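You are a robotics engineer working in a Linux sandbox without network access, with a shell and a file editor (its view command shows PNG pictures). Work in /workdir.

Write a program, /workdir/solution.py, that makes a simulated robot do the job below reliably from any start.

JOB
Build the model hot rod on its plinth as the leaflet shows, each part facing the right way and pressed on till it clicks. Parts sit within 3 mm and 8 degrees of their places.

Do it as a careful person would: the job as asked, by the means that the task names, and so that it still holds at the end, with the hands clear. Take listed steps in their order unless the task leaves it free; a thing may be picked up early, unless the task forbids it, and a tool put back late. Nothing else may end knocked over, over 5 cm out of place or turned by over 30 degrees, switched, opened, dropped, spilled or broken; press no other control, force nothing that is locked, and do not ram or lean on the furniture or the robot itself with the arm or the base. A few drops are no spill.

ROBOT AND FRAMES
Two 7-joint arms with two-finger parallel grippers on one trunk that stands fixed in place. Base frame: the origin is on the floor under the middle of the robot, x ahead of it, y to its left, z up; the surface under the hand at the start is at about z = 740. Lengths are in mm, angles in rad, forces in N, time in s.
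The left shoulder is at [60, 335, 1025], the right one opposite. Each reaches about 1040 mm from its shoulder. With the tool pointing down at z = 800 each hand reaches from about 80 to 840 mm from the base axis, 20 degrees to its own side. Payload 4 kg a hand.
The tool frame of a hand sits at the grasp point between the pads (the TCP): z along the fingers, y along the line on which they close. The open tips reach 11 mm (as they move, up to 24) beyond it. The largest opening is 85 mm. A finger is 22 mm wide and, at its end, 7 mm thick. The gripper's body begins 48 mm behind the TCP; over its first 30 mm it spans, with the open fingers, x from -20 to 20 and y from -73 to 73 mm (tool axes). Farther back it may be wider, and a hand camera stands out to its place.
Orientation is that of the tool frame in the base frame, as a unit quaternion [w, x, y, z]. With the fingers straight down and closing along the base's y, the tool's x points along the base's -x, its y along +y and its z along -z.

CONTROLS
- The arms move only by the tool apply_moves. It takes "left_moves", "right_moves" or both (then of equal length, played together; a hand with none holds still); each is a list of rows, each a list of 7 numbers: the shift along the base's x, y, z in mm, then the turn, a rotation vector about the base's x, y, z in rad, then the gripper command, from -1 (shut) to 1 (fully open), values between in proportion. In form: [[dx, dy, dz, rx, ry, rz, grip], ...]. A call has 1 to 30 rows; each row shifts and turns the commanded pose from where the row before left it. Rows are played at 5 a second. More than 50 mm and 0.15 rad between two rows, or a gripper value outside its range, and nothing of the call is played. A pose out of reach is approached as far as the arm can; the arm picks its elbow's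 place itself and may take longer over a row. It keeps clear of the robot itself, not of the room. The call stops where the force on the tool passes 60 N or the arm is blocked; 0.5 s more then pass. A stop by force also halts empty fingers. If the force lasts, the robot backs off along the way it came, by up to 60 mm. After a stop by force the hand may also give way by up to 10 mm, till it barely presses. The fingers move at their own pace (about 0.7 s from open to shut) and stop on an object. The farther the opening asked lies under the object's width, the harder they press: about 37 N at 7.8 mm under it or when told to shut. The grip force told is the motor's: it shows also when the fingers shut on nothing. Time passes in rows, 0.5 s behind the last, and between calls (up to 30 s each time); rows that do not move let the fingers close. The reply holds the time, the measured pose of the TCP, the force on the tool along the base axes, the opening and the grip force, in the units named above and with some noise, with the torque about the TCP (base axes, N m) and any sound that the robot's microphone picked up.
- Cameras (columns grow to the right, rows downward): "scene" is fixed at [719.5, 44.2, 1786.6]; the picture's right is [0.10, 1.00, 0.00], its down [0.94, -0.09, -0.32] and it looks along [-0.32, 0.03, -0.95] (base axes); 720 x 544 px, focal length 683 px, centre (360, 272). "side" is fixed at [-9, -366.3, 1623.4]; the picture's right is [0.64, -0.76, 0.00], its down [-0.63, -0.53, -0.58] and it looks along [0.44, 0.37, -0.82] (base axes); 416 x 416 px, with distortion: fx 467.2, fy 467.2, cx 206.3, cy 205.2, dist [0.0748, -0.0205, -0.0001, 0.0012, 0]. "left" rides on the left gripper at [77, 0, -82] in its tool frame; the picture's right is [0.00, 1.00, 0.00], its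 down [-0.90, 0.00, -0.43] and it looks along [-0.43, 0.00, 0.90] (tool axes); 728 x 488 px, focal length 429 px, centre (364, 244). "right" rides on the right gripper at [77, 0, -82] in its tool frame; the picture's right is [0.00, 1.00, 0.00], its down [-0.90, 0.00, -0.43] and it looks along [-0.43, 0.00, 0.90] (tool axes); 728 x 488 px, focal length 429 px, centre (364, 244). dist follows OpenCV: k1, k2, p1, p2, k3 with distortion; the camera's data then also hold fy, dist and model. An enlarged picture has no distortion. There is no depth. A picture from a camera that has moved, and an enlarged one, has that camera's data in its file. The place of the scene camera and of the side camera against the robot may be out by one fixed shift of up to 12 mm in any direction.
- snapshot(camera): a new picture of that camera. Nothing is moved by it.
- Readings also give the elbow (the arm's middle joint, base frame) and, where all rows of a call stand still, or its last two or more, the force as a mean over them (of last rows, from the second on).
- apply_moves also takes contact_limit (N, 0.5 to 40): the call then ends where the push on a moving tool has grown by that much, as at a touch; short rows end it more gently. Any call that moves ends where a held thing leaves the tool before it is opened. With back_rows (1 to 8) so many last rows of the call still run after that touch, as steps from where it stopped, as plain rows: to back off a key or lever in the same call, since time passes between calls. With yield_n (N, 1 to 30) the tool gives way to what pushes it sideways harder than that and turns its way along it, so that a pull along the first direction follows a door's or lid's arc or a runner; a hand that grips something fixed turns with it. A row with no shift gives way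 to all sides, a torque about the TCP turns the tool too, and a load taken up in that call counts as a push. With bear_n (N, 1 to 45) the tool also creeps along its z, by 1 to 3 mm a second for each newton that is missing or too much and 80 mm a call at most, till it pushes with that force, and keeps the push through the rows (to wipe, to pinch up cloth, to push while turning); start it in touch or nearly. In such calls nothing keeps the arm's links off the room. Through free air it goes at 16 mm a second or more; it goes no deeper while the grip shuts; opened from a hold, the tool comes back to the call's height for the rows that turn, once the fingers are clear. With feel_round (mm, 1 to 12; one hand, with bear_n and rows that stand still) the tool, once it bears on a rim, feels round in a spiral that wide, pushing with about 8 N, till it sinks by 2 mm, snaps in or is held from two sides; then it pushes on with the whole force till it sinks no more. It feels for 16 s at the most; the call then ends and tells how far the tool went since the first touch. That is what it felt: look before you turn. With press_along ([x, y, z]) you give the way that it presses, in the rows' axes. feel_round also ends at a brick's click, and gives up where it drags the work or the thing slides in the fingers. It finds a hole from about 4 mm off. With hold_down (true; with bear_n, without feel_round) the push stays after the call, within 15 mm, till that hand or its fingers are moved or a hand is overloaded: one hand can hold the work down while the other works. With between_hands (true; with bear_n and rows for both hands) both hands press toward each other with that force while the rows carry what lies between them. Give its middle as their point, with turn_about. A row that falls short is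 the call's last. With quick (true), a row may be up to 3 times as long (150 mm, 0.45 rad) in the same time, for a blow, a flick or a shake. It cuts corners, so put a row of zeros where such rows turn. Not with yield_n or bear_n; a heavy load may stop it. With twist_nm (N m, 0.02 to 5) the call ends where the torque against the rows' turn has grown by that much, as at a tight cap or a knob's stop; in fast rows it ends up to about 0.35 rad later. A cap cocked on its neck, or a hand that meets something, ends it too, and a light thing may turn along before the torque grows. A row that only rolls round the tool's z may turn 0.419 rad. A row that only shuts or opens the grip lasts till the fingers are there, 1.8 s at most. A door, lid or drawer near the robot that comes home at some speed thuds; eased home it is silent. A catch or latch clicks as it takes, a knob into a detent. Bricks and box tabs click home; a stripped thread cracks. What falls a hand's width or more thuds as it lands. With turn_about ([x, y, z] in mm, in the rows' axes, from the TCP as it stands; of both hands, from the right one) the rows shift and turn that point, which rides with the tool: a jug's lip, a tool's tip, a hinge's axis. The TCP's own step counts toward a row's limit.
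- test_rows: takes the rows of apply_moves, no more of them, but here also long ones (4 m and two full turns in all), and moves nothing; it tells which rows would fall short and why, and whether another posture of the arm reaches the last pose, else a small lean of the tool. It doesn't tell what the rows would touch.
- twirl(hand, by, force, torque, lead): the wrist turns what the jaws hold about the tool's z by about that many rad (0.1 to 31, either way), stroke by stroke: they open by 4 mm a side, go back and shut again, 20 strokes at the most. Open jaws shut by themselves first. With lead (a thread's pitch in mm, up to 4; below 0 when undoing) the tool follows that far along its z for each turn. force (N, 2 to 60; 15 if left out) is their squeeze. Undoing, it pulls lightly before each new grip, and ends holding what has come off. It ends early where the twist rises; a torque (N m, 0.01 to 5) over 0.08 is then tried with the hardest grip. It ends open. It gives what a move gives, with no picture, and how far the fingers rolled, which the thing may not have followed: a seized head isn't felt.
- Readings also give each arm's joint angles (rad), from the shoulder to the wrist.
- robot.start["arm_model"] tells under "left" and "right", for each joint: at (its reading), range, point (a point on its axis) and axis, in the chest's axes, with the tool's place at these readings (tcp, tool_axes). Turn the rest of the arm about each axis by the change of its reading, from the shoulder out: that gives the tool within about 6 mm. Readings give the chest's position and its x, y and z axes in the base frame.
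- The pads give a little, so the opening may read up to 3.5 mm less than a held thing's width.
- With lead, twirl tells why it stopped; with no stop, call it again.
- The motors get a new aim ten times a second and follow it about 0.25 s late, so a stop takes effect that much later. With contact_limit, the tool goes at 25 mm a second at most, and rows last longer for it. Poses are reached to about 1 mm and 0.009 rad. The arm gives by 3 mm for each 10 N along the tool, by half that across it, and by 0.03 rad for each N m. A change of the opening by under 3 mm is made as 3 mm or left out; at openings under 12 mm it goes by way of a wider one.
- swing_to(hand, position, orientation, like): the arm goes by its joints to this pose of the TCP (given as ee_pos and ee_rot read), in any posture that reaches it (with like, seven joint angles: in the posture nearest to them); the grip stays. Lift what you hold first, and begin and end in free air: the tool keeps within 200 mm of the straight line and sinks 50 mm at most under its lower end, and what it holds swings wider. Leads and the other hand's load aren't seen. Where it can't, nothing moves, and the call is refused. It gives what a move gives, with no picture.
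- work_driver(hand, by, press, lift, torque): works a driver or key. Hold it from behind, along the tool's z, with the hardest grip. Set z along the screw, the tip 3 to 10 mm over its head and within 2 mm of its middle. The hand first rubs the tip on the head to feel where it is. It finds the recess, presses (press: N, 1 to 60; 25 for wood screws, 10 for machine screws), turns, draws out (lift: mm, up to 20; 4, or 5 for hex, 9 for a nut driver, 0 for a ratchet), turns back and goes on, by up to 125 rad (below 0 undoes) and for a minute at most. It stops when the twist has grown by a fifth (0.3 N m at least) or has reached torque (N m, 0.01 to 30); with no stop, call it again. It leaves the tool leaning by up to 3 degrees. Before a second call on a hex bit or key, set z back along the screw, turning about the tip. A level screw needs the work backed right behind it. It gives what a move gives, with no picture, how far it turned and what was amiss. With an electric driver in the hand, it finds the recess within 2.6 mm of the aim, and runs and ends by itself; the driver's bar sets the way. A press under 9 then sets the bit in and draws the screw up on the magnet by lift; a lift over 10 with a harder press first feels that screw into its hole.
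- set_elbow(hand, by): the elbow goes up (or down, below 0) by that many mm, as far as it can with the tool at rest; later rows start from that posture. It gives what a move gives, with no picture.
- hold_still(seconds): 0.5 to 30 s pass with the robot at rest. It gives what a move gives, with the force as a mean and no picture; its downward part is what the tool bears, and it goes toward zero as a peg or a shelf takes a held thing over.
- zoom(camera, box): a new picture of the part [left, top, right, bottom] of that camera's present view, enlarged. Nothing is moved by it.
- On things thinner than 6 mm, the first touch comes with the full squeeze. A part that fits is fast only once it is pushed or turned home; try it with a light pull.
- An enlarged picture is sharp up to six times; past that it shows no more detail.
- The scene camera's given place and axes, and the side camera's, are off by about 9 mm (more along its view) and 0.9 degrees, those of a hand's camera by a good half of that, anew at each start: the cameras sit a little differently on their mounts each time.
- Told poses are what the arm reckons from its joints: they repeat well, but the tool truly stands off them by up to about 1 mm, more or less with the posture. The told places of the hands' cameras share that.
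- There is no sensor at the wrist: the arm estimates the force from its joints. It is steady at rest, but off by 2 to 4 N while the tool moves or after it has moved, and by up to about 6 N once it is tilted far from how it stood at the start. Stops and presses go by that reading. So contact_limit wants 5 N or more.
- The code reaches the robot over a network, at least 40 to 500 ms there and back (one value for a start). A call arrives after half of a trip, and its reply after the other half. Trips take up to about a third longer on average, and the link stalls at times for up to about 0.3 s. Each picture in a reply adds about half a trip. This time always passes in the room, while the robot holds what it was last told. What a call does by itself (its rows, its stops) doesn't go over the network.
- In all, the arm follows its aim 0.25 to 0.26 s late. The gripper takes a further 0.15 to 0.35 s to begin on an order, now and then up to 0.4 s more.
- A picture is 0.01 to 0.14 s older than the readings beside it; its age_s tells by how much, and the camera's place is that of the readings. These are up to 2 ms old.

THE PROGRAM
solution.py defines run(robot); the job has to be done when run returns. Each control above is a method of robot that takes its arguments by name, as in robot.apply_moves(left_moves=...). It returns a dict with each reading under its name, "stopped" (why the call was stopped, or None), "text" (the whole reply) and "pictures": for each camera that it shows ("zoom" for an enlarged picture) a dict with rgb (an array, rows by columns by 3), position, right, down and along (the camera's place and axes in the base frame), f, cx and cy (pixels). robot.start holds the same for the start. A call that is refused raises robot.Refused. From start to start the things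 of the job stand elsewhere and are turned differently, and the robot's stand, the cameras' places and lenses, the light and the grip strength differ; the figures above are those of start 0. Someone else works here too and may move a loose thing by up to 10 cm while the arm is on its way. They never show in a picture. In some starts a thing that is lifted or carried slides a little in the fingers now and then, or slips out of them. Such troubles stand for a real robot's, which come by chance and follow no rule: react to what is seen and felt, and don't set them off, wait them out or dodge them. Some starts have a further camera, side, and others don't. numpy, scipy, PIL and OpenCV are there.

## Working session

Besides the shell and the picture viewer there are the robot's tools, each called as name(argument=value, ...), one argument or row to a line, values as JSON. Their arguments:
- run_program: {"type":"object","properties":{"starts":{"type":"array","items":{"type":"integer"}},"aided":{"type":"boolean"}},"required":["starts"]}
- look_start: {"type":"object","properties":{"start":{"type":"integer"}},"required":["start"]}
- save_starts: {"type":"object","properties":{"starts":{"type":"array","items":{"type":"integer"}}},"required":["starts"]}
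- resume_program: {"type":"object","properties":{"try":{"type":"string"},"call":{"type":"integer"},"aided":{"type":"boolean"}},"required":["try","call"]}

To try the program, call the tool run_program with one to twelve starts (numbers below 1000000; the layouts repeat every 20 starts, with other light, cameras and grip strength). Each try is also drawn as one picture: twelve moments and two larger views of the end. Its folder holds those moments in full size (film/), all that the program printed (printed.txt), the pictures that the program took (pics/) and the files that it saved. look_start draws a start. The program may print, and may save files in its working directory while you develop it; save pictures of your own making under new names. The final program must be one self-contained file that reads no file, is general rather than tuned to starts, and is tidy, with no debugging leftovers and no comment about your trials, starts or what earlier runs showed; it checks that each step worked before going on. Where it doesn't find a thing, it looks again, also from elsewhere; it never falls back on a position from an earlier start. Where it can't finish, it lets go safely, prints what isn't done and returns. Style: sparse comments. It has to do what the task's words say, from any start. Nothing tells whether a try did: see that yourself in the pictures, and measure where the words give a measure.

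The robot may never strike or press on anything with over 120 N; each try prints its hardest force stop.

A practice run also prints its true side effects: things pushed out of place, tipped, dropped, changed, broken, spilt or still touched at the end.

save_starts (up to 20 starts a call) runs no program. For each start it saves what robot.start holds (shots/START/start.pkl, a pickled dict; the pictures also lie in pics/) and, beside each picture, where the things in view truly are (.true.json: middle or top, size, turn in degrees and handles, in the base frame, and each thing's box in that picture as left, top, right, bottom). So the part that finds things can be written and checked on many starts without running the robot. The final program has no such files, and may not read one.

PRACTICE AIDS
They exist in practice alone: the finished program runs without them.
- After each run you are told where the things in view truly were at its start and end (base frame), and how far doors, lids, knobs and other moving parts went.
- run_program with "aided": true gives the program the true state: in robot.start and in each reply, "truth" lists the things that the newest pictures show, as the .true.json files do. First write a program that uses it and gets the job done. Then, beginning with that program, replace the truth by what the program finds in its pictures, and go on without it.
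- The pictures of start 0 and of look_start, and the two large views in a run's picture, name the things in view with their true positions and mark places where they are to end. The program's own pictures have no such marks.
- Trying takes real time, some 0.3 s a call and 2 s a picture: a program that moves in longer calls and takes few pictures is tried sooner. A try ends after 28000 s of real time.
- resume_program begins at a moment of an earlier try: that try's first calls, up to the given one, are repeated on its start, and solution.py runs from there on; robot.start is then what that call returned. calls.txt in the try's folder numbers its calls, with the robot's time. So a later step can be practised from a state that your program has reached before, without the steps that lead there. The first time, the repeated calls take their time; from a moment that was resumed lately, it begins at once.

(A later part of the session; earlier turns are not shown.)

run_program(
  starts=[0],
)

```text
start 0: the program ran to its end; ended at 232 s after 136 calls; force stops 0; side effects: rod front far is still touched; picture: runs/012_start0/film.png
truly, at the start (base frame, mm): chassis plinth middle [520.0, 70.0, 767.0], turned -90.0 degrees; narrow wheel middle [339.0, 421.0, 768.0], turned -87.0 degrees; narrow wheel middle [344.0, 331.0, 768.0], turned -87.0 degrees; wide wheel middle [361.0, -154.0, 773.0], turned -96.0 degrees; wide wheel middle [352.0, -244.0, 773.0], turned -96.0 degrees; engine block middle [435.0, 259.0, 766.0], turned -139.0 degrees; ribbed blower middle [642.0, 350.0, 750.0], turned 82.0 degrees; air scoop middle [445.0, 495.0, 751.0], turned -164.0 degrees; radiator middle [604.0, 292.0, 754.0], turned -126.0 degrees; headlamp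 bar middle [438.0, 370.0, 754.0], turned 88.0 degrees; exhaust stack middle [522.0, 415.0, 765.0], turned 90.0 degrees; exhaust stack middle [567.0, 408.0, 755.0], turned -1.0 degrees; car body middle [438.0, -210.0, 766.0], turned 43.0 degrees; bucket seat middle [567.0, -323.0, 759.0], turned -173.0 degrees; bucket seat middle [400.0, -278.0, 755.0], turned -12.0 degrees; steering column middle [431.0, -326.0, 754.0], turned -89.0 degrees
truly, at the end (base frame, mm): chassis plinth middle [520.0, 70.0, 767.0], turned -90.0 degrees; narrow wheel middle [339.0, 421.0, 768.0], turned -87.0 degrees; narrow wheel middle [344.0, 331.0, 854.0], turned -87.0 degrees; wide wheel middle [361.0, -154.0, 773.0], turned -96.0 degrees; wide wheel middle [352.0, -244.0, 773.0], turned -96.0 degrees; engine block middle [435.0, 259.0, 766.0], turned -139.0 degrees; ribbed blower middle [642.0, 350.0, 750.0], turned 82.0 degrees; air scoop middle [445.0, 495.0, 751.0], turned -164.0 degrees; radiator middle [604.0, 292.0, 754.0], turned -126.0 degrees; headlamp bar middle [438.0, 370.0, 754.0], turned 88.0 degrees; exhaust stack middle [522.0, 415.0, 765.0], turned 90.0 degrees; exhaust stack middle [567.0, 408.0, 755.0], turned -1.0 degrees; car body middle [438.0, -210.0, 766.0], turned 43.0 degrees; bucket seat middle [567.0, -323.0, 759.0], turned -173.0 degrees; bucket seat middle [400.0, -278.0, 755.0], turned -12.0 degrees; steering column middle [431.0, -326.0, 754.0], turned -89.0 degrees
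[]
None
```

```bash
cd /workdir && ls -la . src dev runs | head -100 && wc -l src/*.py && cat mk.sh && cat runs/012_start0/log.txt | head -100
```

```text
.:
total 144
drwxr-xr-x  9 agent agent   4096 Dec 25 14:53 .
drwxr-xr-x 22 root  root    4096 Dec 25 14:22 ..
drwxr-xr-x  2 agent agent   4096 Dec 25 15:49 __pycache__
drwxr-xr-x  2 agent agent   4096 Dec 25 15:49 dev
-rwxr-xr-x  1 agent agent    152 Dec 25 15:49 mk.sh
drwxr-xr-x  2 agent agent   4096 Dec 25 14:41 pics
drwxr-xr-x 19 agent agent   4096 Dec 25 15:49 runs
drwxr-xr-x 22 agent agent   4096 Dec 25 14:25 shots
-rw-r--r--  1 agent agent 104869 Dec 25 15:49 solution.py
drwxr-xr-x  2 agent agent   4096 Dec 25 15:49 src
drwxr-xr-x  3 agent agent   4096 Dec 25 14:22 start0

dev:
total 136
drwxr-xr-x 2 agent agent 4096 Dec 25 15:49 .
drwxr-xr-x 9 agent agent 4096 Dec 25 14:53 ..
-rw-r--r-- 1 agent agent 1992 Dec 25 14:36 ba.py
-rw-r--r-- 1 agent agent  293 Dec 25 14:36 cal005.pkl
-rw-r--r-- 1 agent agent 2529 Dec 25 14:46 chassis.pkl
-rw-r--r-- 1 agent agent 1516 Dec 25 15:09 chassis2.pkl
-rw-r--r-- 1 agent agent  457 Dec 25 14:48 corr0.pkl
-rw-r--r-- 1 agent agent 3468 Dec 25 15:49 dev.py
-rw-r--r-- 1 agent agent 3352 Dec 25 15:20 init0.pkl
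-rw-r--r-- 1 agent agent 9857 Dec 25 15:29 lab.pkl
-rw-r--r-- 1 agent agent 5127 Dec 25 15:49 lib.py
-rw-r--r-- 1 agent agent 7418 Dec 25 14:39 models.py
-rw-r--r-- 1 agent agent 1174 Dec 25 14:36 ortho.py
-rw-r--r-- 1 agent agent  970 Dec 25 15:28 p2.py
-rw-r--r-- 1 agent agent 1338 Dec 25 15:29 p4.py
-rw-r--r-- 1 agent agent 2071 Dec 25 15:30 p5.py
-rw-r--r-- 1 agent agent  948 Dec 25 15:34 p6.py
-rw-r--r-- 1 agent agent 2830 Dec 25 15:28 pfit.py
-rw-r--r-- 1 agent agent  667 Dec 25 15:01 rec.py
-rw-r--r-- 1 agent agent 1458 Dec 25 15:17 scene0.pkl
-rw-r--r-- 1 agent agent 1299 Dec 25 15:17 scene1.pkl
-rw-r--r-- 1 agent agent 1458 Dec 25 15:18 scene2.pkl
-rw-r--r-- 1 agent agent 1458 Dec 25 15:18 scene4.pkl
-rw-r--r-- 1 agent agent 1458 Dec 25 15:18 scene6.pkl
-rw-r--r-- 1 agent agent 1458 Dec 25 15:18 scene7.pkl
-rw-r--r-- 1 agent agent 1052 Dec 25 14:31 sheet.py
-rw-r--r-- 1 agent agent 2607 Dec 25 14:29 survey_head.py
-rw-r--r-- 1 agent agent 1057 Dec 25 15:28 tune.py
-rw-r--r-- 1 agent agent  279 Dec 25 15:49 x1.py
-rw-r--r-- 1 agent agent  516 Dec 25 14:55 xh.py

runs:
total 76
drwxr-xr-x 19 agent agent 4096 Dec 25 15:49 .
drwxr-xr-x  9 agent agent 4096 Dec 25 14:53 ..
drwxr-xr-x  4 agent agent 4096 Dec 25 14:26 002_start0
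drwxr-xr-x  4 agent agent 4096 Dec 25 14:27 003_start0
drwxr-xr-x  4 agent agent 4096 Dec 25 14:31 004_start0
drwxr-xr-x  4 agent agent 4096 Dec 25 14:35 005_start0
drwxr-xr-x  4 agent agent 4096 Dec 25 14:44 006_start0
drwxr-xr-x  4 agent agent 4096 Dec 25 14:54 007_start0
drwxr-xr-x  4 agent agent 4096 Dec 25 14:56 008_start0
drwxr-xr-x  3 agent agent 4096 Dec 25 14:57 009_start0
drwxr-xr-x  4 agent agent 4096 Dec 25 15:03 010_start0
drwxr-xr-x  4 agent agent 4096 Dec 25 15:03 010_start6
drwxr-xr-x  4 agent agent 4096 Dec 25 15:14 011_start0
drwxr-xr-x  4 agent agent 4096 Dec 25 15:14 011_start1
drwxr-xr-x  4 agent agent 4096 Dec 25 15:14 011_start2
drwxr-xr-x  4 agent agent 4096 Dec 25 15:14 011_start3
drwxr-xr-x  4 agent agent 4096 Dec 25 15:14 011_start4
drwxr-xr-x  4 agent agent 4096 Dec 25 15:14 011_start7
drwxr-xr-x  4 agent agent 4096 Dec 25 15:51 012_start0

src:
total 132
drwxr-xr-x 2 agent agent  4096 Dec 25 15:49 .
drwxr-xr-x 9 agent agent  4096 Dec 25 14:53 ..
-rw-r--r-- 1 agent agent 12984 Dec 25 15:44 a_geometry.py
-rw-r--r-- 1 agent agent  1872 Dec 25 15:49 b_kit.py
-rw-r--r-- 1 agent agent  6077 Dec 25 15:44 b_parts.py
-rw-r--r-- 1 agent agent 10770 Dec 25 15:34 c_vision.py
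-rw-r--r-- 1 agent agent  2317 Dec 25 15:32 c_zcolour.py
-rw-r--r-- 1 agent agent  2186 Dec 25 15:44 d_gripper.py
-rw-r--r-- 1 agent agent  3153 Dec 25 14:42 e_arm.py
-rw-r--r-- 1 agent agent 11871 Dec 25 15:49 f_hand.py
-rw-r--r-- 1 agent agent  6355 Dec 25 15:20 g_layout.py
-rw-r--r-- 1 agent agent  9188 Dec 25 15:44 g_search.py
-rw-r--r-- 1 agent agent 10770 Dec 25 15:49 h_grasps.py
-rw-r--r-- 1 agent agent  2642 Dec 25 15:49 h_kcell.py
-rw-r--r-- 1 agent agent  7944 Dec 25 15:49 i_survey.py
-rw-r--r-- 1 agent agent  7249 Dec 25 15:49 j_plan.py
-rw-r--r-- 1 agent agent  5744 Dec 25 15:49 k_work.py
   304 src/a_geometry.py
    36 src/b_kit.py
   111 src/b_parts.py
   219 src/c_vision.py
    52 src/c_zcolour.py
    51 src/d_gripper.py
    63 src/e_arm.py
   244 src/f_hand.py
   127 src/g_layout.py
   161 src/g_search.py
   210 src/h_grasps.py
    65 src/h_kcell.py
   154 src/i_survey.py
   130 src/j_plan.py
   116 src/k_work.py
  2043 total
#!/bin/bash
# usage: mk.sh [extra files]
cat /workdir/src/*.py /workdir/dev/dev.py $@ > /workdir/solution.py
python3 -m py_compile /workdir/solution.py
14 t17 r13 v6 rough 0.55 0.47
67 t111 r53 v14 board 0.47 [525.8 358.2 741.2][-0.  0. -0.]
92 t149 r68 v18 board 0.44 [526.7 360.1 739.6][-0. -0. -0.]
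92 t149 r68 v18 board 0.54 [343.5 377.3 739.1][0. 0. 3.]
92 t149 r75 v18 found engine block [440.2 261.9 746.7][   0.   -1. -139.]
92 t149 r75 v18 found air scoop [448.4 488.5 750.1][-37. 121. 127.]
92 t149 r75 v18 found radiator [614.2 313.3 754.1][ 55. -80.  55.]
92 t149 r75 v18 found narrow wheel [339.8 331.9 765.9][-123.    2. -123.]
92 t149 r75 v18 found narrow wheel [346.7 422.9 766.3][ -1. -90.   6.]
92 t149 r75 v18 found exhaust [569.8 425.8 755.6][   2.  140. -113.]
92 t149 r75 v18 found exhaust [527.7 418.6 748.2][  5.   1. -89.]
92 t149 r75 v18 found blower [635.3 357.4 749.1][72. 63. 64.]
92 t149 r75 v18 found headlamp bar [439.7 360.  753.1][-71. -70. -71.]
92 t149 r75 v18 board 0.51 [ 525.1 -221.6  740.2][ 0. -0. -0.]
118 t197 r94 v22 board 0.47 [ 524.9 -221.3  740.5][ 0. -0. -0.]
118 t197 r94 v22 board 0.55 [ 356.1 -197.9  741.1][-0. -0. -6.]
118 t197 r102 v22 found body [ 437.2 -209.4  750.3][ 0.  0. 42.]
118 t197 r102 v22 found tank [ 654.5 -254.4  751.2][-55. -69. -62.]
118 t197 r102 v22 found roll bar [ 579.3 -191.2  750.6][-0. -0. 90.]
118 t197 r102 v22 found wide wheel [ 340.7 -241.4  774. ][122.  -1. 122.]
118 t197 r102 v22 found wide wheel [ 371.7 -154.4  774.3][ -8. -90.  -1.]
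118 t197 r102 v22 found seat [ 402.3 -298.9  758.6][-74.  65.  74.]
118 t197 r102 v22 found seat [ 570.9 -343.7  760.9][   9. -125. -126.]
118 t197 r102 v22 found windscreen [ 564.3 -137.2  755.7][-127.   16.  111.]
118 t197 r102 v22 found steering column [ 451.6 -320.5  757.7][ 75. -75. -64.]
118 t197 r102 v22 == checkpoint s
119 t209 r105 v22 plan narrow wheel left 6.49 up [1. 0. 0.] tilt 7.21 w 39.70 room 12.00 None
127 t220 r109 v24 examine narrow wheel 1.07 (1.92 0.02) (342 337 265 121 111 73)
127 t220 r109 v24 plan narrow wheel left 5.83 up [1.   0.   0.01] tilt 7.21 w 39.70 room 12.00 None
132 t229 r111 v24 grip 39.20 39.70 36.30 [ 0.9 -0.4 -0.7]
136 t232 r114 v25 hold (0.77 0.77) 0.77 [-0.37  0.04 -0.37] [-0.    0.07 -0.03]
136 t232 r114 v25 == checkpoint w
```

```bash
cd /workdir && cat src/a_geometry.py src/b_kit.py src/b_parts.py
```

```text
"""Builds the model hot rod on its plinth, in the order of the leaflet.

Every part is modelled as a union of convex pieces. The hand cameras are calibrated on the
chassis, parts are located by fitting their edges to several pictures, and a part that lies
the wrong way up is passed from one hand to the other. Lengths are in mm; poses are 4x4.
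"""
import itertools
from copy import copy
from functools import cached_property, lru_cache

import cv2
import numpy as np
from scipy.sparse import csr_matrix
from scipy.spatial import ConvexHull, cKDTree
from scipy.spatial.transform import Rotation

X, Y, Z = np.eye(3)
HANDS = ('left', 'right')


# ---------------------------------------------------------------- geometry

def unit(v):
    v = np.asarray(v, float)
    return v / np.maximum(np.linalg.norm(v, axis=-1, keepdims=True), 1e-12)


def turn(vector):
    return cv2.Rodrigues(np.asarray(vector, float))[0]


def turn_vector(R):
    return Rotation.from_matrix(R).as_rotvec()


def pose(p=(0, 0, 0), R=np.eye(3)):
    T = np.eye(4)
    T[:3, :3], T[:3, 3] = R, p
    return T


def inverse(T):
    return pose(-T[:3, :3].T @ T[:3, 3], T[:3, :3].T)


def apply(T, points):
    return np.asarray(points, float) @ T[:3, :3].T + T[:3, 3]


def shifted(T, by):
    return pose(T[:3, 3] + by, T[:3, :3])


def nudged(T, step, pivot):
    """T shifted by step[:3] and turned by step[3:] about the pivot, in the outer frame."""
    R = turn(step[3:])
    return pose(pivot + step[:3] - R @ pivot, R) @ T


def gap(A, B, point=(0, 0, 0)):
    """Distance at a point of the body, and angle, between two of its poses."""
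    cos = (np.trace(A[:3, :3].T @ B[:3, :3]) - 1) / 2
    return np.linalg.norm(apply(A, point) - apply(B, point)), np.arccos(np.clip(cos, -1, 1))


def frame(z, y):
    """Axes with this z, and a y as near to the given one as can be."""
    z = unit(z)
    x = unit(np.cross(y, z))
    return np.stack([x, np.cross(z, x), z], axis=-1)


def across(v):
    return unit(np.cross(v, X if abs(v[0]) < 0.8 * np.linalg.norm(v) else Y))


def sphere_points(n):
    k = np.arange(n) + 0.5
    z, a = 1 - 2 * k / n, np.pi * (1 + 5 ** 0.5) * k
    return np.c_[np.sqrt(1 - z * z) * np.cos(a), np.sqrt(1 - z * z) * np.sin(a), z]


def box(x, y, z):
    """Corners of a box; a single number stands for the span from -it to +it."""
    spans = [(-s, s) if np.isscalar(s) else s for s in (x, y, z)]
    return np.array(list(itertools.product(*spans)), float)


def circle(centre, axis, radius, n=16):
    u = across(axis)
    a = np.arange(n)[:, None] * 2 * np.pi / n
    return np.asarray(centre) + radius * (np.cos(a) * u + np.sin(a) * np.cross(unit(axis), u))


def lathe(origin, axis, profile, n=16):
    return np.vstack([circle(np.asarray(origin) + at * unit(axis), axis, r, n) for at, r in profile])


def rod(a, b, radius, n=16):
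    axis = np.subtract(b, a)
    return lathe(a, axis, [(0, radius), (np.linalg.norm(axis), radius)], n)


def tube(path, radius, n=12):
    """Convex pieces of a pipe with mitred bends."""
    path = np.asarray(path, float)
    way = unit(np.diff(path, axis=0))
    mitres = unit(np.vstack([way[:1], way[:-1] + way[1:], way[-1:]]))
    pieces = []
    for k, along in enumerate(way):
        ring = circle((0, 0, 0), along, radius, n)
        pieces.append(np.vstack([path[j] + ring - np.outer(ring @ mitres[j] / (along @ mitres[j]), along)
                                 for j in (k, k + 1)]))
    return pieces


def mirrored(points):
    """The points (x, y, z) together with (x, -y, z)."""
    points = np.asarray(points, float)
    return np.vstack([points, points * [1, -1, 1]])


def peg(x, y, z, half_x, half_y):
    return np.vstack([box(half_x, half_y, (0, 4.1)), box(half_x - 0.9, half_y - 0.9, (4.1, 5))]) + [x, y, z]


def panel(x, y, z):
    """The corners, in order, of a box that is flat in one of its spans."""
    corners = box(x, y, z)
    flat = np.ptp(corners, axis=0).argmin()
    return corners.reshape(2, 2, 2, 3).take(0, flat).reshape(4, 3)[[0, 1, 3, 2]]


def socket(half_x, half_y):
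    return 'any', panel(half_x, half_y, 0)


class Solid:
    """A union of convex pieces, each given by its corner points."""

    def __init__(self, pieces):
        self.pieces = [np.asarray(p, float) for p in pieces]
        self.hulls = [ConvexHull(p) for p in self.pieces]
        planes = [h.equations[np.unique(h.equations.round(3) + 0.0, axis=0, return_index=True)[1]]
                  for h in self.hulls]
        self.planes = [p.astype(np.float32) for p in planes]
        self.all_planes = np.vstack(self.planes)
        self.starts = np.cumsum([0] + [len(p) for p in planes[:-1]])
        self.corners = np.vstack(self.pieces)
        self.low, self.high = self.corners.min(0), self.corners.max(0)
        self.centre = (self.low + self.high) / 2
        self.radius = np.linalg.norm(self.corners - self.centre, axis=1).max()
        self.middles = np.array([(p.min(0) + p.max(0)) / 2 for p in self.pieces])
        self.radii = np.array([np.linalg.norm(p - m, axis=1).max() for p, m in zip(self.pieces, self.middles)])

    @cached_property
    def outermost(self):
        return self.corners[ConvexHull(self.corners).vertices]

    def piece_distances(self, points):
        """For each piece and point, how far outside the point is (below 0 inside)."""
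        heights = self.all_planes[:, :3] @ np.asarray(points, np.float32).T + self.all_planes[:, 3:]
        return np.maximum.reduceat(heights, self.starts, axis=0)

    def distance(self, points):
        return self.piece_distances(points).min(0)

    def hides(self, points, eye, skin=0.12):
        """Whether the solid stands between each point and the eye."""
        rays = eye - points
        to_middles = self.middles - eye
        reach = to_middles @ unit(rays).T
        near = (to_middles ** 2).sum(1)[:, None] - reach ** 2 < self.radii[:, None] ** 2
        hidden = np.zeros(len(points), bool)
        starts, rays = points.astype(np.float32), rays.astype(np.float32)
        for planes, candidates in zip(self.planes, near):
            k = np.flatnonzero(candidates & ~hidden)
            if len(k):
                slope = planes[:, :3] @ rays[k].T + 1e-9
                t = -(planes[:, :3] @ starts[k].T + planes[:, 3:] + skin) / slope
                enter = np.where(slope < 0, t, 0).max(0, initial=0)
                hidden[k] = enter < np.where(slope > 0, t, 1).min(0, initial=1)
        return hidden

    def spans(self, points, way):
        """Where the lines through the points along a way first enter and last leave the solid."""
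        first, last = np.full(len(points), np.inf), np.full(len(points), -np.inf)
        for planes in self.planes:
            slope = planes[:, :3] @ way + 1e-9
            t = -(points @ planes[:, :3].T + planes[:, 3]) / slope
            enter, leave = t[:, slope < 0].max(1), t[:, slope > 0].min(1)
            hit = enter < leave
            first[hit], last[hit] = np.minimum(first, enter)[hit], np.maximum(last, leave)[hit]
        return first, last

    def hull_edges(self):
        """(piece, corner, corner, normal, normal) for each edge of each piece."""
        for i, h in enumerate(self.hulls):
            normals = h.equations[:, :3]
            for f, k in zip(*np.nonzero(h.neighbors > np.arange(len(normals))[:, None])):
                g = h.neighbors[f, k]
                if normals[f] @ normals[g] < 0.9995:
                    a, b = np.delete(h.simplices[f], k)
                    yield i, a, b, normals[f], normals[g]

    def surface(self, step):
        """Evenly spread points of the outer surface, their normals and their pieces."""
        points, normals, owners = [], [], []
        for i, (h, corners) in enumerate(zip(self.hulls, self.pieces)):
            triangles = corners[h.simplices]
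            sides = triangles[:, 1:] - triangles[:, :1]
            area = np.linalg.norm(np.cross(sides[:, 0], sides[:, 1]), axis=1) / 2
            n = int(area.sum() / step ** 2 * 5) + 8
            rng = np.random.default_rng(i)
            f = rng.choice(len(area), n, p=area / area.sum())
            uv = rng.random((n, 2))
            uv = np.where(uv.sum(1, keepdims=True) > 1, 1 - uv, uv)
            points.append(triangles[f, 0] + np.einsum('nk,nkj->nj', uv, sides[f]))
            normals.append(h.equations[f, :3])
            owners.append(np.full(n, i))
        points, normals, owners = np.vstack(points), np.vstack(normals), np.concatenate(owners)
        keep = thinned(points, step)
        keep = keep[self.distance(points[keep] + 0.1 * normals[keep]) > 0]
        return points[keep], normals[keep], owners[keep]


def thinned(points, step):
    cells = np.floor(points / step).astype(np.int64) + 2 ** 19
    return np.unique(cells @ [2 ** 40, 2 ** 20, 1], return_index=True)[1]


class Shape(Solid):
    """A solid with paint, and with points along the edges that a picture can show."""

    def __init__(self, painted, decals=(), step=1.5):
        super().__init__([piece for _, piece in painted])
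        self.paints = np.array([paint for paint, _ in painted], object)
        self.step = step
        outlines = [outline for _, outline in decals]
        self.nodes = np.vstack([self.corners, *outlines])
        first = np.cumsum([0] + [len(p) for p in self.pieces])
        edges = [(first[i] + a, first[i] + b, i, n, m) for i, a, b, n, m in self.hull_edges()]
        at = first[-1]
        for outline in outlines:
            edges += [(at + k, at + (k + 1) % len(outline), -1, X, -X) for k in range(len(outline))]
            at += len(outline)
        a, b, owner, n1, n2 = (np.array(v) for v in zip(*edges))
        length = np.linalg.norm(self.nodes[b] - self.nodes[a], axis=1)
        count = np.maximum(np.round(length / step), 1).astype(int)
        k = np.repeat(np.arange(len(a)), count)
        t = (np.concatenate([np.arange(c) for c in count]) + 0.5) / count[k]
        points = self.nodes[a[k]] * (1 - t[:, None]) + self.nodes[b[k]] * t[:, None]
        tangents = unit(self.nodes[b[k]] - self.nodes[a[k]])
        crease = (n1[k] * n2[k]).sum(1) < np.cos(0.6)
        keep = self.distance(points) > -0.1
        keep &= ~(crease & self.is_seam(points, tangents) & (owner[k] >= 0))
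        k = k[keep]
        self.edge_points, self.tangents, self.crease = points[keep], tangents[keep], crease[keep]
        self.faces, self.lengths, self.edge_owner = (n1[k], n2[k]), (length / count)[k], owner[k]
        self.anchors = a[k], b[k], t[keep]
        self.spots, self.spot_normals, owners = self.surface(1.3 * step)
        self.spot_paints = self.paints[owners]
        for paint, outline in decals:
            if paint:
                normal = unit(np.cross(outline[1] - outline[0], outline[2] - outline[0]))
                slab = Solid([np.vstack([outline - 0.3 * normal, outline + 0.3 * normal])])
                self.spot_paints[slab.distance(self.spots) < 0] = paint

    def is_seam(self, points, tangents):
        """Where two pieces of one paint meet flush, or a pipe goes on, there is no edge to see."""
        u = unit(np.cross(tangents, [0.53, 0.71, 0.46]))
        v = np.cross(tangents, u)
        inside = np.array([self.piece_distances(points + 0.2 * (np.cos(a) * u + np.sin(a) * v)) < 0
                           for a in np.arange(12) * np.pi / 6])
        touched, filled = inside.any(0), inside.any(1).sum(0)
        paints = sum(touched[self.paints == paint].any(0).astype(int) for paint in set(self.paints))
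        return (filled == 12) | ((touched.sum(0) > 1) & (abs(filled - 6) <= 1) & (paints == 1))

    def seen_edges(self, eye):
        """Indices of the edge points that show from the eye (given in the shape's frame)."""
        rays = eye - self.edge_points
        a, b = ((rays * n).sum(1) > 0 for n in self.faces)
        k = np.flatnonzero((a != b) | (self.crease & a))
        k = k[abs((unit(rays[k]) * self.tangents[k]).sum(1)) < 0.96]
        return k[~self.hides(self.edge_points[k], eye)]

    def seen_spots(self, eye):
        """Indices of the surface points that show from the eye, and the area that each stands for."""
        facing = (unit(eye - self.spots) * self.spot_normals).sum(1)
        k = np.flatnonzero(facing > 0.1)
        k = k[~self.hides(self.spots[k], eye)]
        return k, facing[k] * (1.15 * self.step) ** 2


class Assembly(Shape):
    """Shapes, each in its place, as one."""

    def __init__(self, placed):
        Solid.__init__(self, [apply(T, piece) for shape, T in placed for piece in shape.pieces])
        self.edge_points = np.vstack([apply(T, shape.edge_points) for shape, T in placed])
        self.tangents = np.vstack([shape.tangents @ T[:3, :3].T for shape, T in placed])
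        self.faces = [np.vstack([shape.faces[k] @ T[:3, :3].T for shape, T in placed]) for k in (0, 1)]
        self.crease = np.concatenate([shape.crease for shape, _ in placed])
        self.lengths = np.concatenate([shape.lengths for shape, _ in placed])


# ---------------------------------------------------------------- the kit
# The car's nose points along -x. A part's origin is the middle of its socket's mouth.

TABLE, BOARD, DECK = 740.0, 8.0, 49.0
FRONT_AXLE, REAR_AXLE = (-88, 36, 37.9), (76, 33, 42.9)
HOLD_DOWN_SPOTS = [(x, DECK) for x in (-71, -26, -2, 55)] + [(-48, DECK + 5), (26, DECK + 5), (-125, 15.6), (124, 15.6)]


def chassis_shape():
    pieces = [('wood', box(134.5, 61.6, (0, 15.6))), ('frame', box((-110.5, 108.5), 17.1, (45, DECK)))]
    pieces += [('steel', peg(x, 0, DECK, a, b)) for x, a, b in (
        (-104, 2.5, 6), (-87, 2.5, 8), (-48, 10, 5), (26, 14, 8), (73, 2.5, 10), (97, 4, 6))]
    pieces += [('black', rod((x, 0, 15.6), (x, 0, 45), 5.9)) for x in (-50, 40)]
    for (x, y, z), radius, end, paint in ((FRONT_AXLE, 2.6, 44.7, 'steel'), (REAR_AXLE, 4.1, 51.5, 'frame')):
        pieces.append((paint, rod((x, 2.7 - y, z), (x, y - 2.7, z), radius)))
        for out in (Y, -Y):
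            pieces += [('steel', lathe((x, 0, z), out, [(y - 2.7, 6.4), (y, 6.4)])),
                       ('steel', lathe((x, 0, z), out, [(y, 2.25), (end - 0.9, 2.25), (end, 1.35)]))]
    for s in (1, -1):
        pieces += [('frame', box((-111.6, 109.6), (s * 17.1, s * 22.65), (41.1, 48.35))),
                   ('frame', box((-65.8, -30.2), (s * 22.65, s * 36.9), (43.9, DECK))),
                   ('steel', peg(-48, s * 31, DECK, 9, 2.45))]
    return Shape(pieces, step=2.5)


def stand_shape():
    lean = turn(0.535 * Y)
    cells = [(None, panel(0, (y - 100, y), (z, z + 88)) @ lean.T) for y in (200, 100, 0, -100) for z in (14, 102, 190)]
    return Shape([('white', box((0, 3), 210, (3, 309)) @ lean.T)], cells, step=8)


CHASSIS, STAND = chassis_shape(), stand_shape()
MAT = Shape([('wood', box(99.6, 119.6, (0, BOARD)))], step=5)
RACK = Shape([('wood', box(25.6, 81.6, (0, BOARD)))], step=5)


def wheel_model(radius, width):
    """The hole is at z = 0, the whitewall at z = width."""
    tyre = lathe((0, 0, 0), Z, [(0, radius - 2.6), (2.6, radius), (width - 2.6, radius), (width, radius - 2.6)], 32)
    inner = [('yellow', circle((0, 0, 0), Z, 0.59 * radius, 24)), ('any', circle((0, 0, 0), Z, 2.6, 12))]
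    outer = [(paint, circle((0, 0, width), Z, share * radius, 24)) for paint, share in (('white', 0.78), ('hub', 0.59))]
    return [('black', tyre)], inner + outer


def engine_model():
    length, waist, knee, top = 20.1, 12.2, 13.3, 29.9
    vee = mirrored([(x, y, z) for x in (-length, length) for y, z in ((waist, knee), (20.0, 23.6), (12.5, top))])
    bell = mirrored([(x, y, z) for x, y, span in ((length, 11.3, (1.4, 22.6)), (31.1, 6.2, (2.5, 12.6))) for z in span])
    cover = box(17.5, 3.6, 1.2) @ turn(-0.79 * X).T + [0, 16.6, 27.9]
    pulley = lathe((0, 0, 11.5), X, [(x, 7.0) for x in (-24.4, -21.1)])
    return [('orange', box(length, waist, (0, knee))), ('orange', vee), ('steel', bell), ('black', pulley),
            ('steel', cover), ('steel', cover * [1, -1, 1]), ('steel', peg(0, 0, top, 7.0, 4.0))], [socket(10.3, 5.3)]


def blower_model():
    length, width, top, shaft, belt = 14.7, 9.9, 14.7, 8.0, -20.9
    ribs = [(None, panel((x - 0.6, x + 0.6), (y, y), (2.2, 14.4))) for x in np.arange(-3, 4) * 4.0 for y in (width, -width)]
    return [('steel', box(length, width, (0, top))), ('steel', peg(0, 0, top, 6.0, 3.0)),
            ('steel', rod((-length, 0, shaft), (belt, 0, shaft), 2.9)),
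            ('black', rod((-24.2, 0, shaft), (belt, 0, shaft), 6.4))], [socket(7.3, 4.4)] + ribs


def scoop_model():
    foot, front, rear, wide, slim = 7.5, -16.1, 12.0, 13.0, 7.3
    hood = mirrored([(front, wide, foot), (front, wide, 17.8), (-2.8, 11.9, 17.3), (rear, slim, 10.7), (rear, slim, foot)])
    holes = [('red', circle((front, y * 7.9, 13.0), X, 3.6, 12)) for y in (-1, 0, 1)]
    return [('blue', box(9.8, 7.7, (0, foot))), ('blue', hood)], [socket(6.3, 3.3)] + holes


def radiator_model():
    depth, width, top = 5.9, 16.9, 41.6
    shell = mirrored([(x, y, z) for x in (-depth, depth) for y, z in ((width, 0), (width, 33.6), (14.1, 38.6), (5.0, top))])
    grille = 'grille', panel((-depth, -depth), 13.0, (8.0, 36.0))
    return [('brass', shell), ('steel', rod((0, 0, top), (0, 0, 44.3), 2.4))], [socket(2.8, 8.4), grille]


def lamps_model():
    spread, bar = 22.0, np.array([0.5, 0, 10.1])
    lamp = lathe((0, spread, 15.8), X, [(-5.0, 6.9), (-2.1, 6.7), (2.4, 5.3), (5.8, 2.0)])
    return [('steel', box(5.7, 10.7, (0, 11.6))), ('steel', rod(bar - spread * Y, bar + spread * Y, 1.3, 10)),
            ('any', lamp), ('any', lamp * [1, -1, 1])], [socket(2.9, 6.3)]


def exhaust_model():
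    """The pipes bend toward -y."""
    top, root, bore = 9.5, 1.0, 3.1
    path = np.array([(0, root, top), (0, root, 18.9), (0, -6.9, 29.1)])
    places = (np.arange(4)[:, None] - 3 / 2) * 8.4 * X
    pipes = [('white', piece + at) for piece in tube(path, bore, 10) for at in places]
    mouths = [('black', circle(path[2] + at, path[2] - path[1], 2.3, 10)) for at in places]
    return [('white', box(16.9, 5.9, (0, top)))] + pipes, [socket(9.3, 2.8)] + mouths


def body_model():
    front, dash, back, rear, inner, outer, floor, dash_top = -37.5, -24.9, 35.5, 38.0, 25.5, 28.7, 8.7, 30.4
    wall, seat = box((dash, back), (inner, outer), (floor, 28.1)), peg(15.4, 12.6, floor, 5.0, 4.0)
    pieces = [('red', piece) for piece in (
        box((front, rear), outer, (0, floor)), box((front, dash), outer, (floor, dash_top)),
        box((back, rear), outer, (floor, 34.0)), wall, wall * [1, -1, 1])]
    pieces += [('steel', piece) for piece in (
        seat, seat * [1, -1, 1], peg(-16.0, -12.6, floor, 3.0, 3.0), peg(-32.0, 0, dash_top, 2.5, 12.4))]
    return pieces, [socket(14.3, 8.3), ('black', panel((dash, back), inner, (floor, floor)))]


def seat_model():
    width, joint, depth = 10.7, 11.7, 3.7
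    lean, heel = turn(0.05 * Y).T, np.array([13.3, 0, 6.6])
    return [('cream', piece) for piece in (
        box((-12.5, joint), width, (0, 10.5)), box((joint, 17.0), width, (0, 6.9)),
        box(depth, width, (0, 36.5)) @ lean + heel,
        box((-depth - 1.2, -depth), 9.9, (4.0, 33.6)) @ lean + heel)], [socket(5.3, 4.3)]


def column_model():
    top, hub = 10.2, np.array([4.8, 0, 36.2])
    ring = circle(hub, turn(0.42 * Y) @ Z, 10.0, 16)
    rim = tube(np.vstack([ring[-1:], ring, ring[:2]]), 1.5, 12)[1:-1]
    return [('black', box(7.2, 6.6, (0, top))), ('steel', rod((0, 0, top), hub, 1.8, 10))] + [
        ('black', piece) for piece in rim], [socket(3.3, 3.3)]


def windscreen_model():
    foot, width, height, corner = 7.2, 24.2, 25.4, 1.8
    side = np.array([(0, width, 0), (0, width, height - corner), (0, width - corner, height)])
    upper = [('glass', box(1 / 2, width - 1 / 2, (0, height - 1 / 2)))]
    upper += [('steel', piece) for piece in tube(np.vstack([side, side[::-1] * [1, -1, 1]]), 1.2)]
    lean, root = turn(0.21 * Y).T, np.array([0.2, 0, foot])
    return [('steel', box(5.9, 25.3, (0, foot)))] + [(paint, piece @ lean + root) for paint, piece in upper], [socket(2.8, 12.8)]


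def roll_bar_model():
    foot, width, height, bend, rung = 8.1, 20.0, 61.6, 9.0, 35.6
    side = np.array([(0, width, foot)] + [(0, width - bend * (1 - np.cos(a)), height - bend * (1 - np.sin(a)))
                                          for a in np.radians([0, 30, 60, 90])])
    hoop = tube(np.vstack([side, side[::-1] * [1, -1, 1]]), 2.6)
    return [('yellow', piece) for piece in (
        box(6.0, 24.0, (0, foot)), rod((0, -width, rung), (0, width, rung), 2.2, 12), *hoop)], [socket(2.8, 10.3)]


def tank_model():
    axis, radius = 19.3, 12.0
    drum = mirrored(lathe((0, 0, axis), Y, [(17.9, radius), (20.4, 6.2)], 24))
    bands = [(None, circle((0, side * 8.8, axis), Y, radius + 1 / 20, 24)) for side in (1, -1)]
    return [('black', box(9.6, 12.7, (0, 9.8))), ('green', drum),
            ('steel', rod((0, 0, axis + radius), (0, 0, 34.7), 2.9))], [socket(4.3, 6.3)] + bands
```

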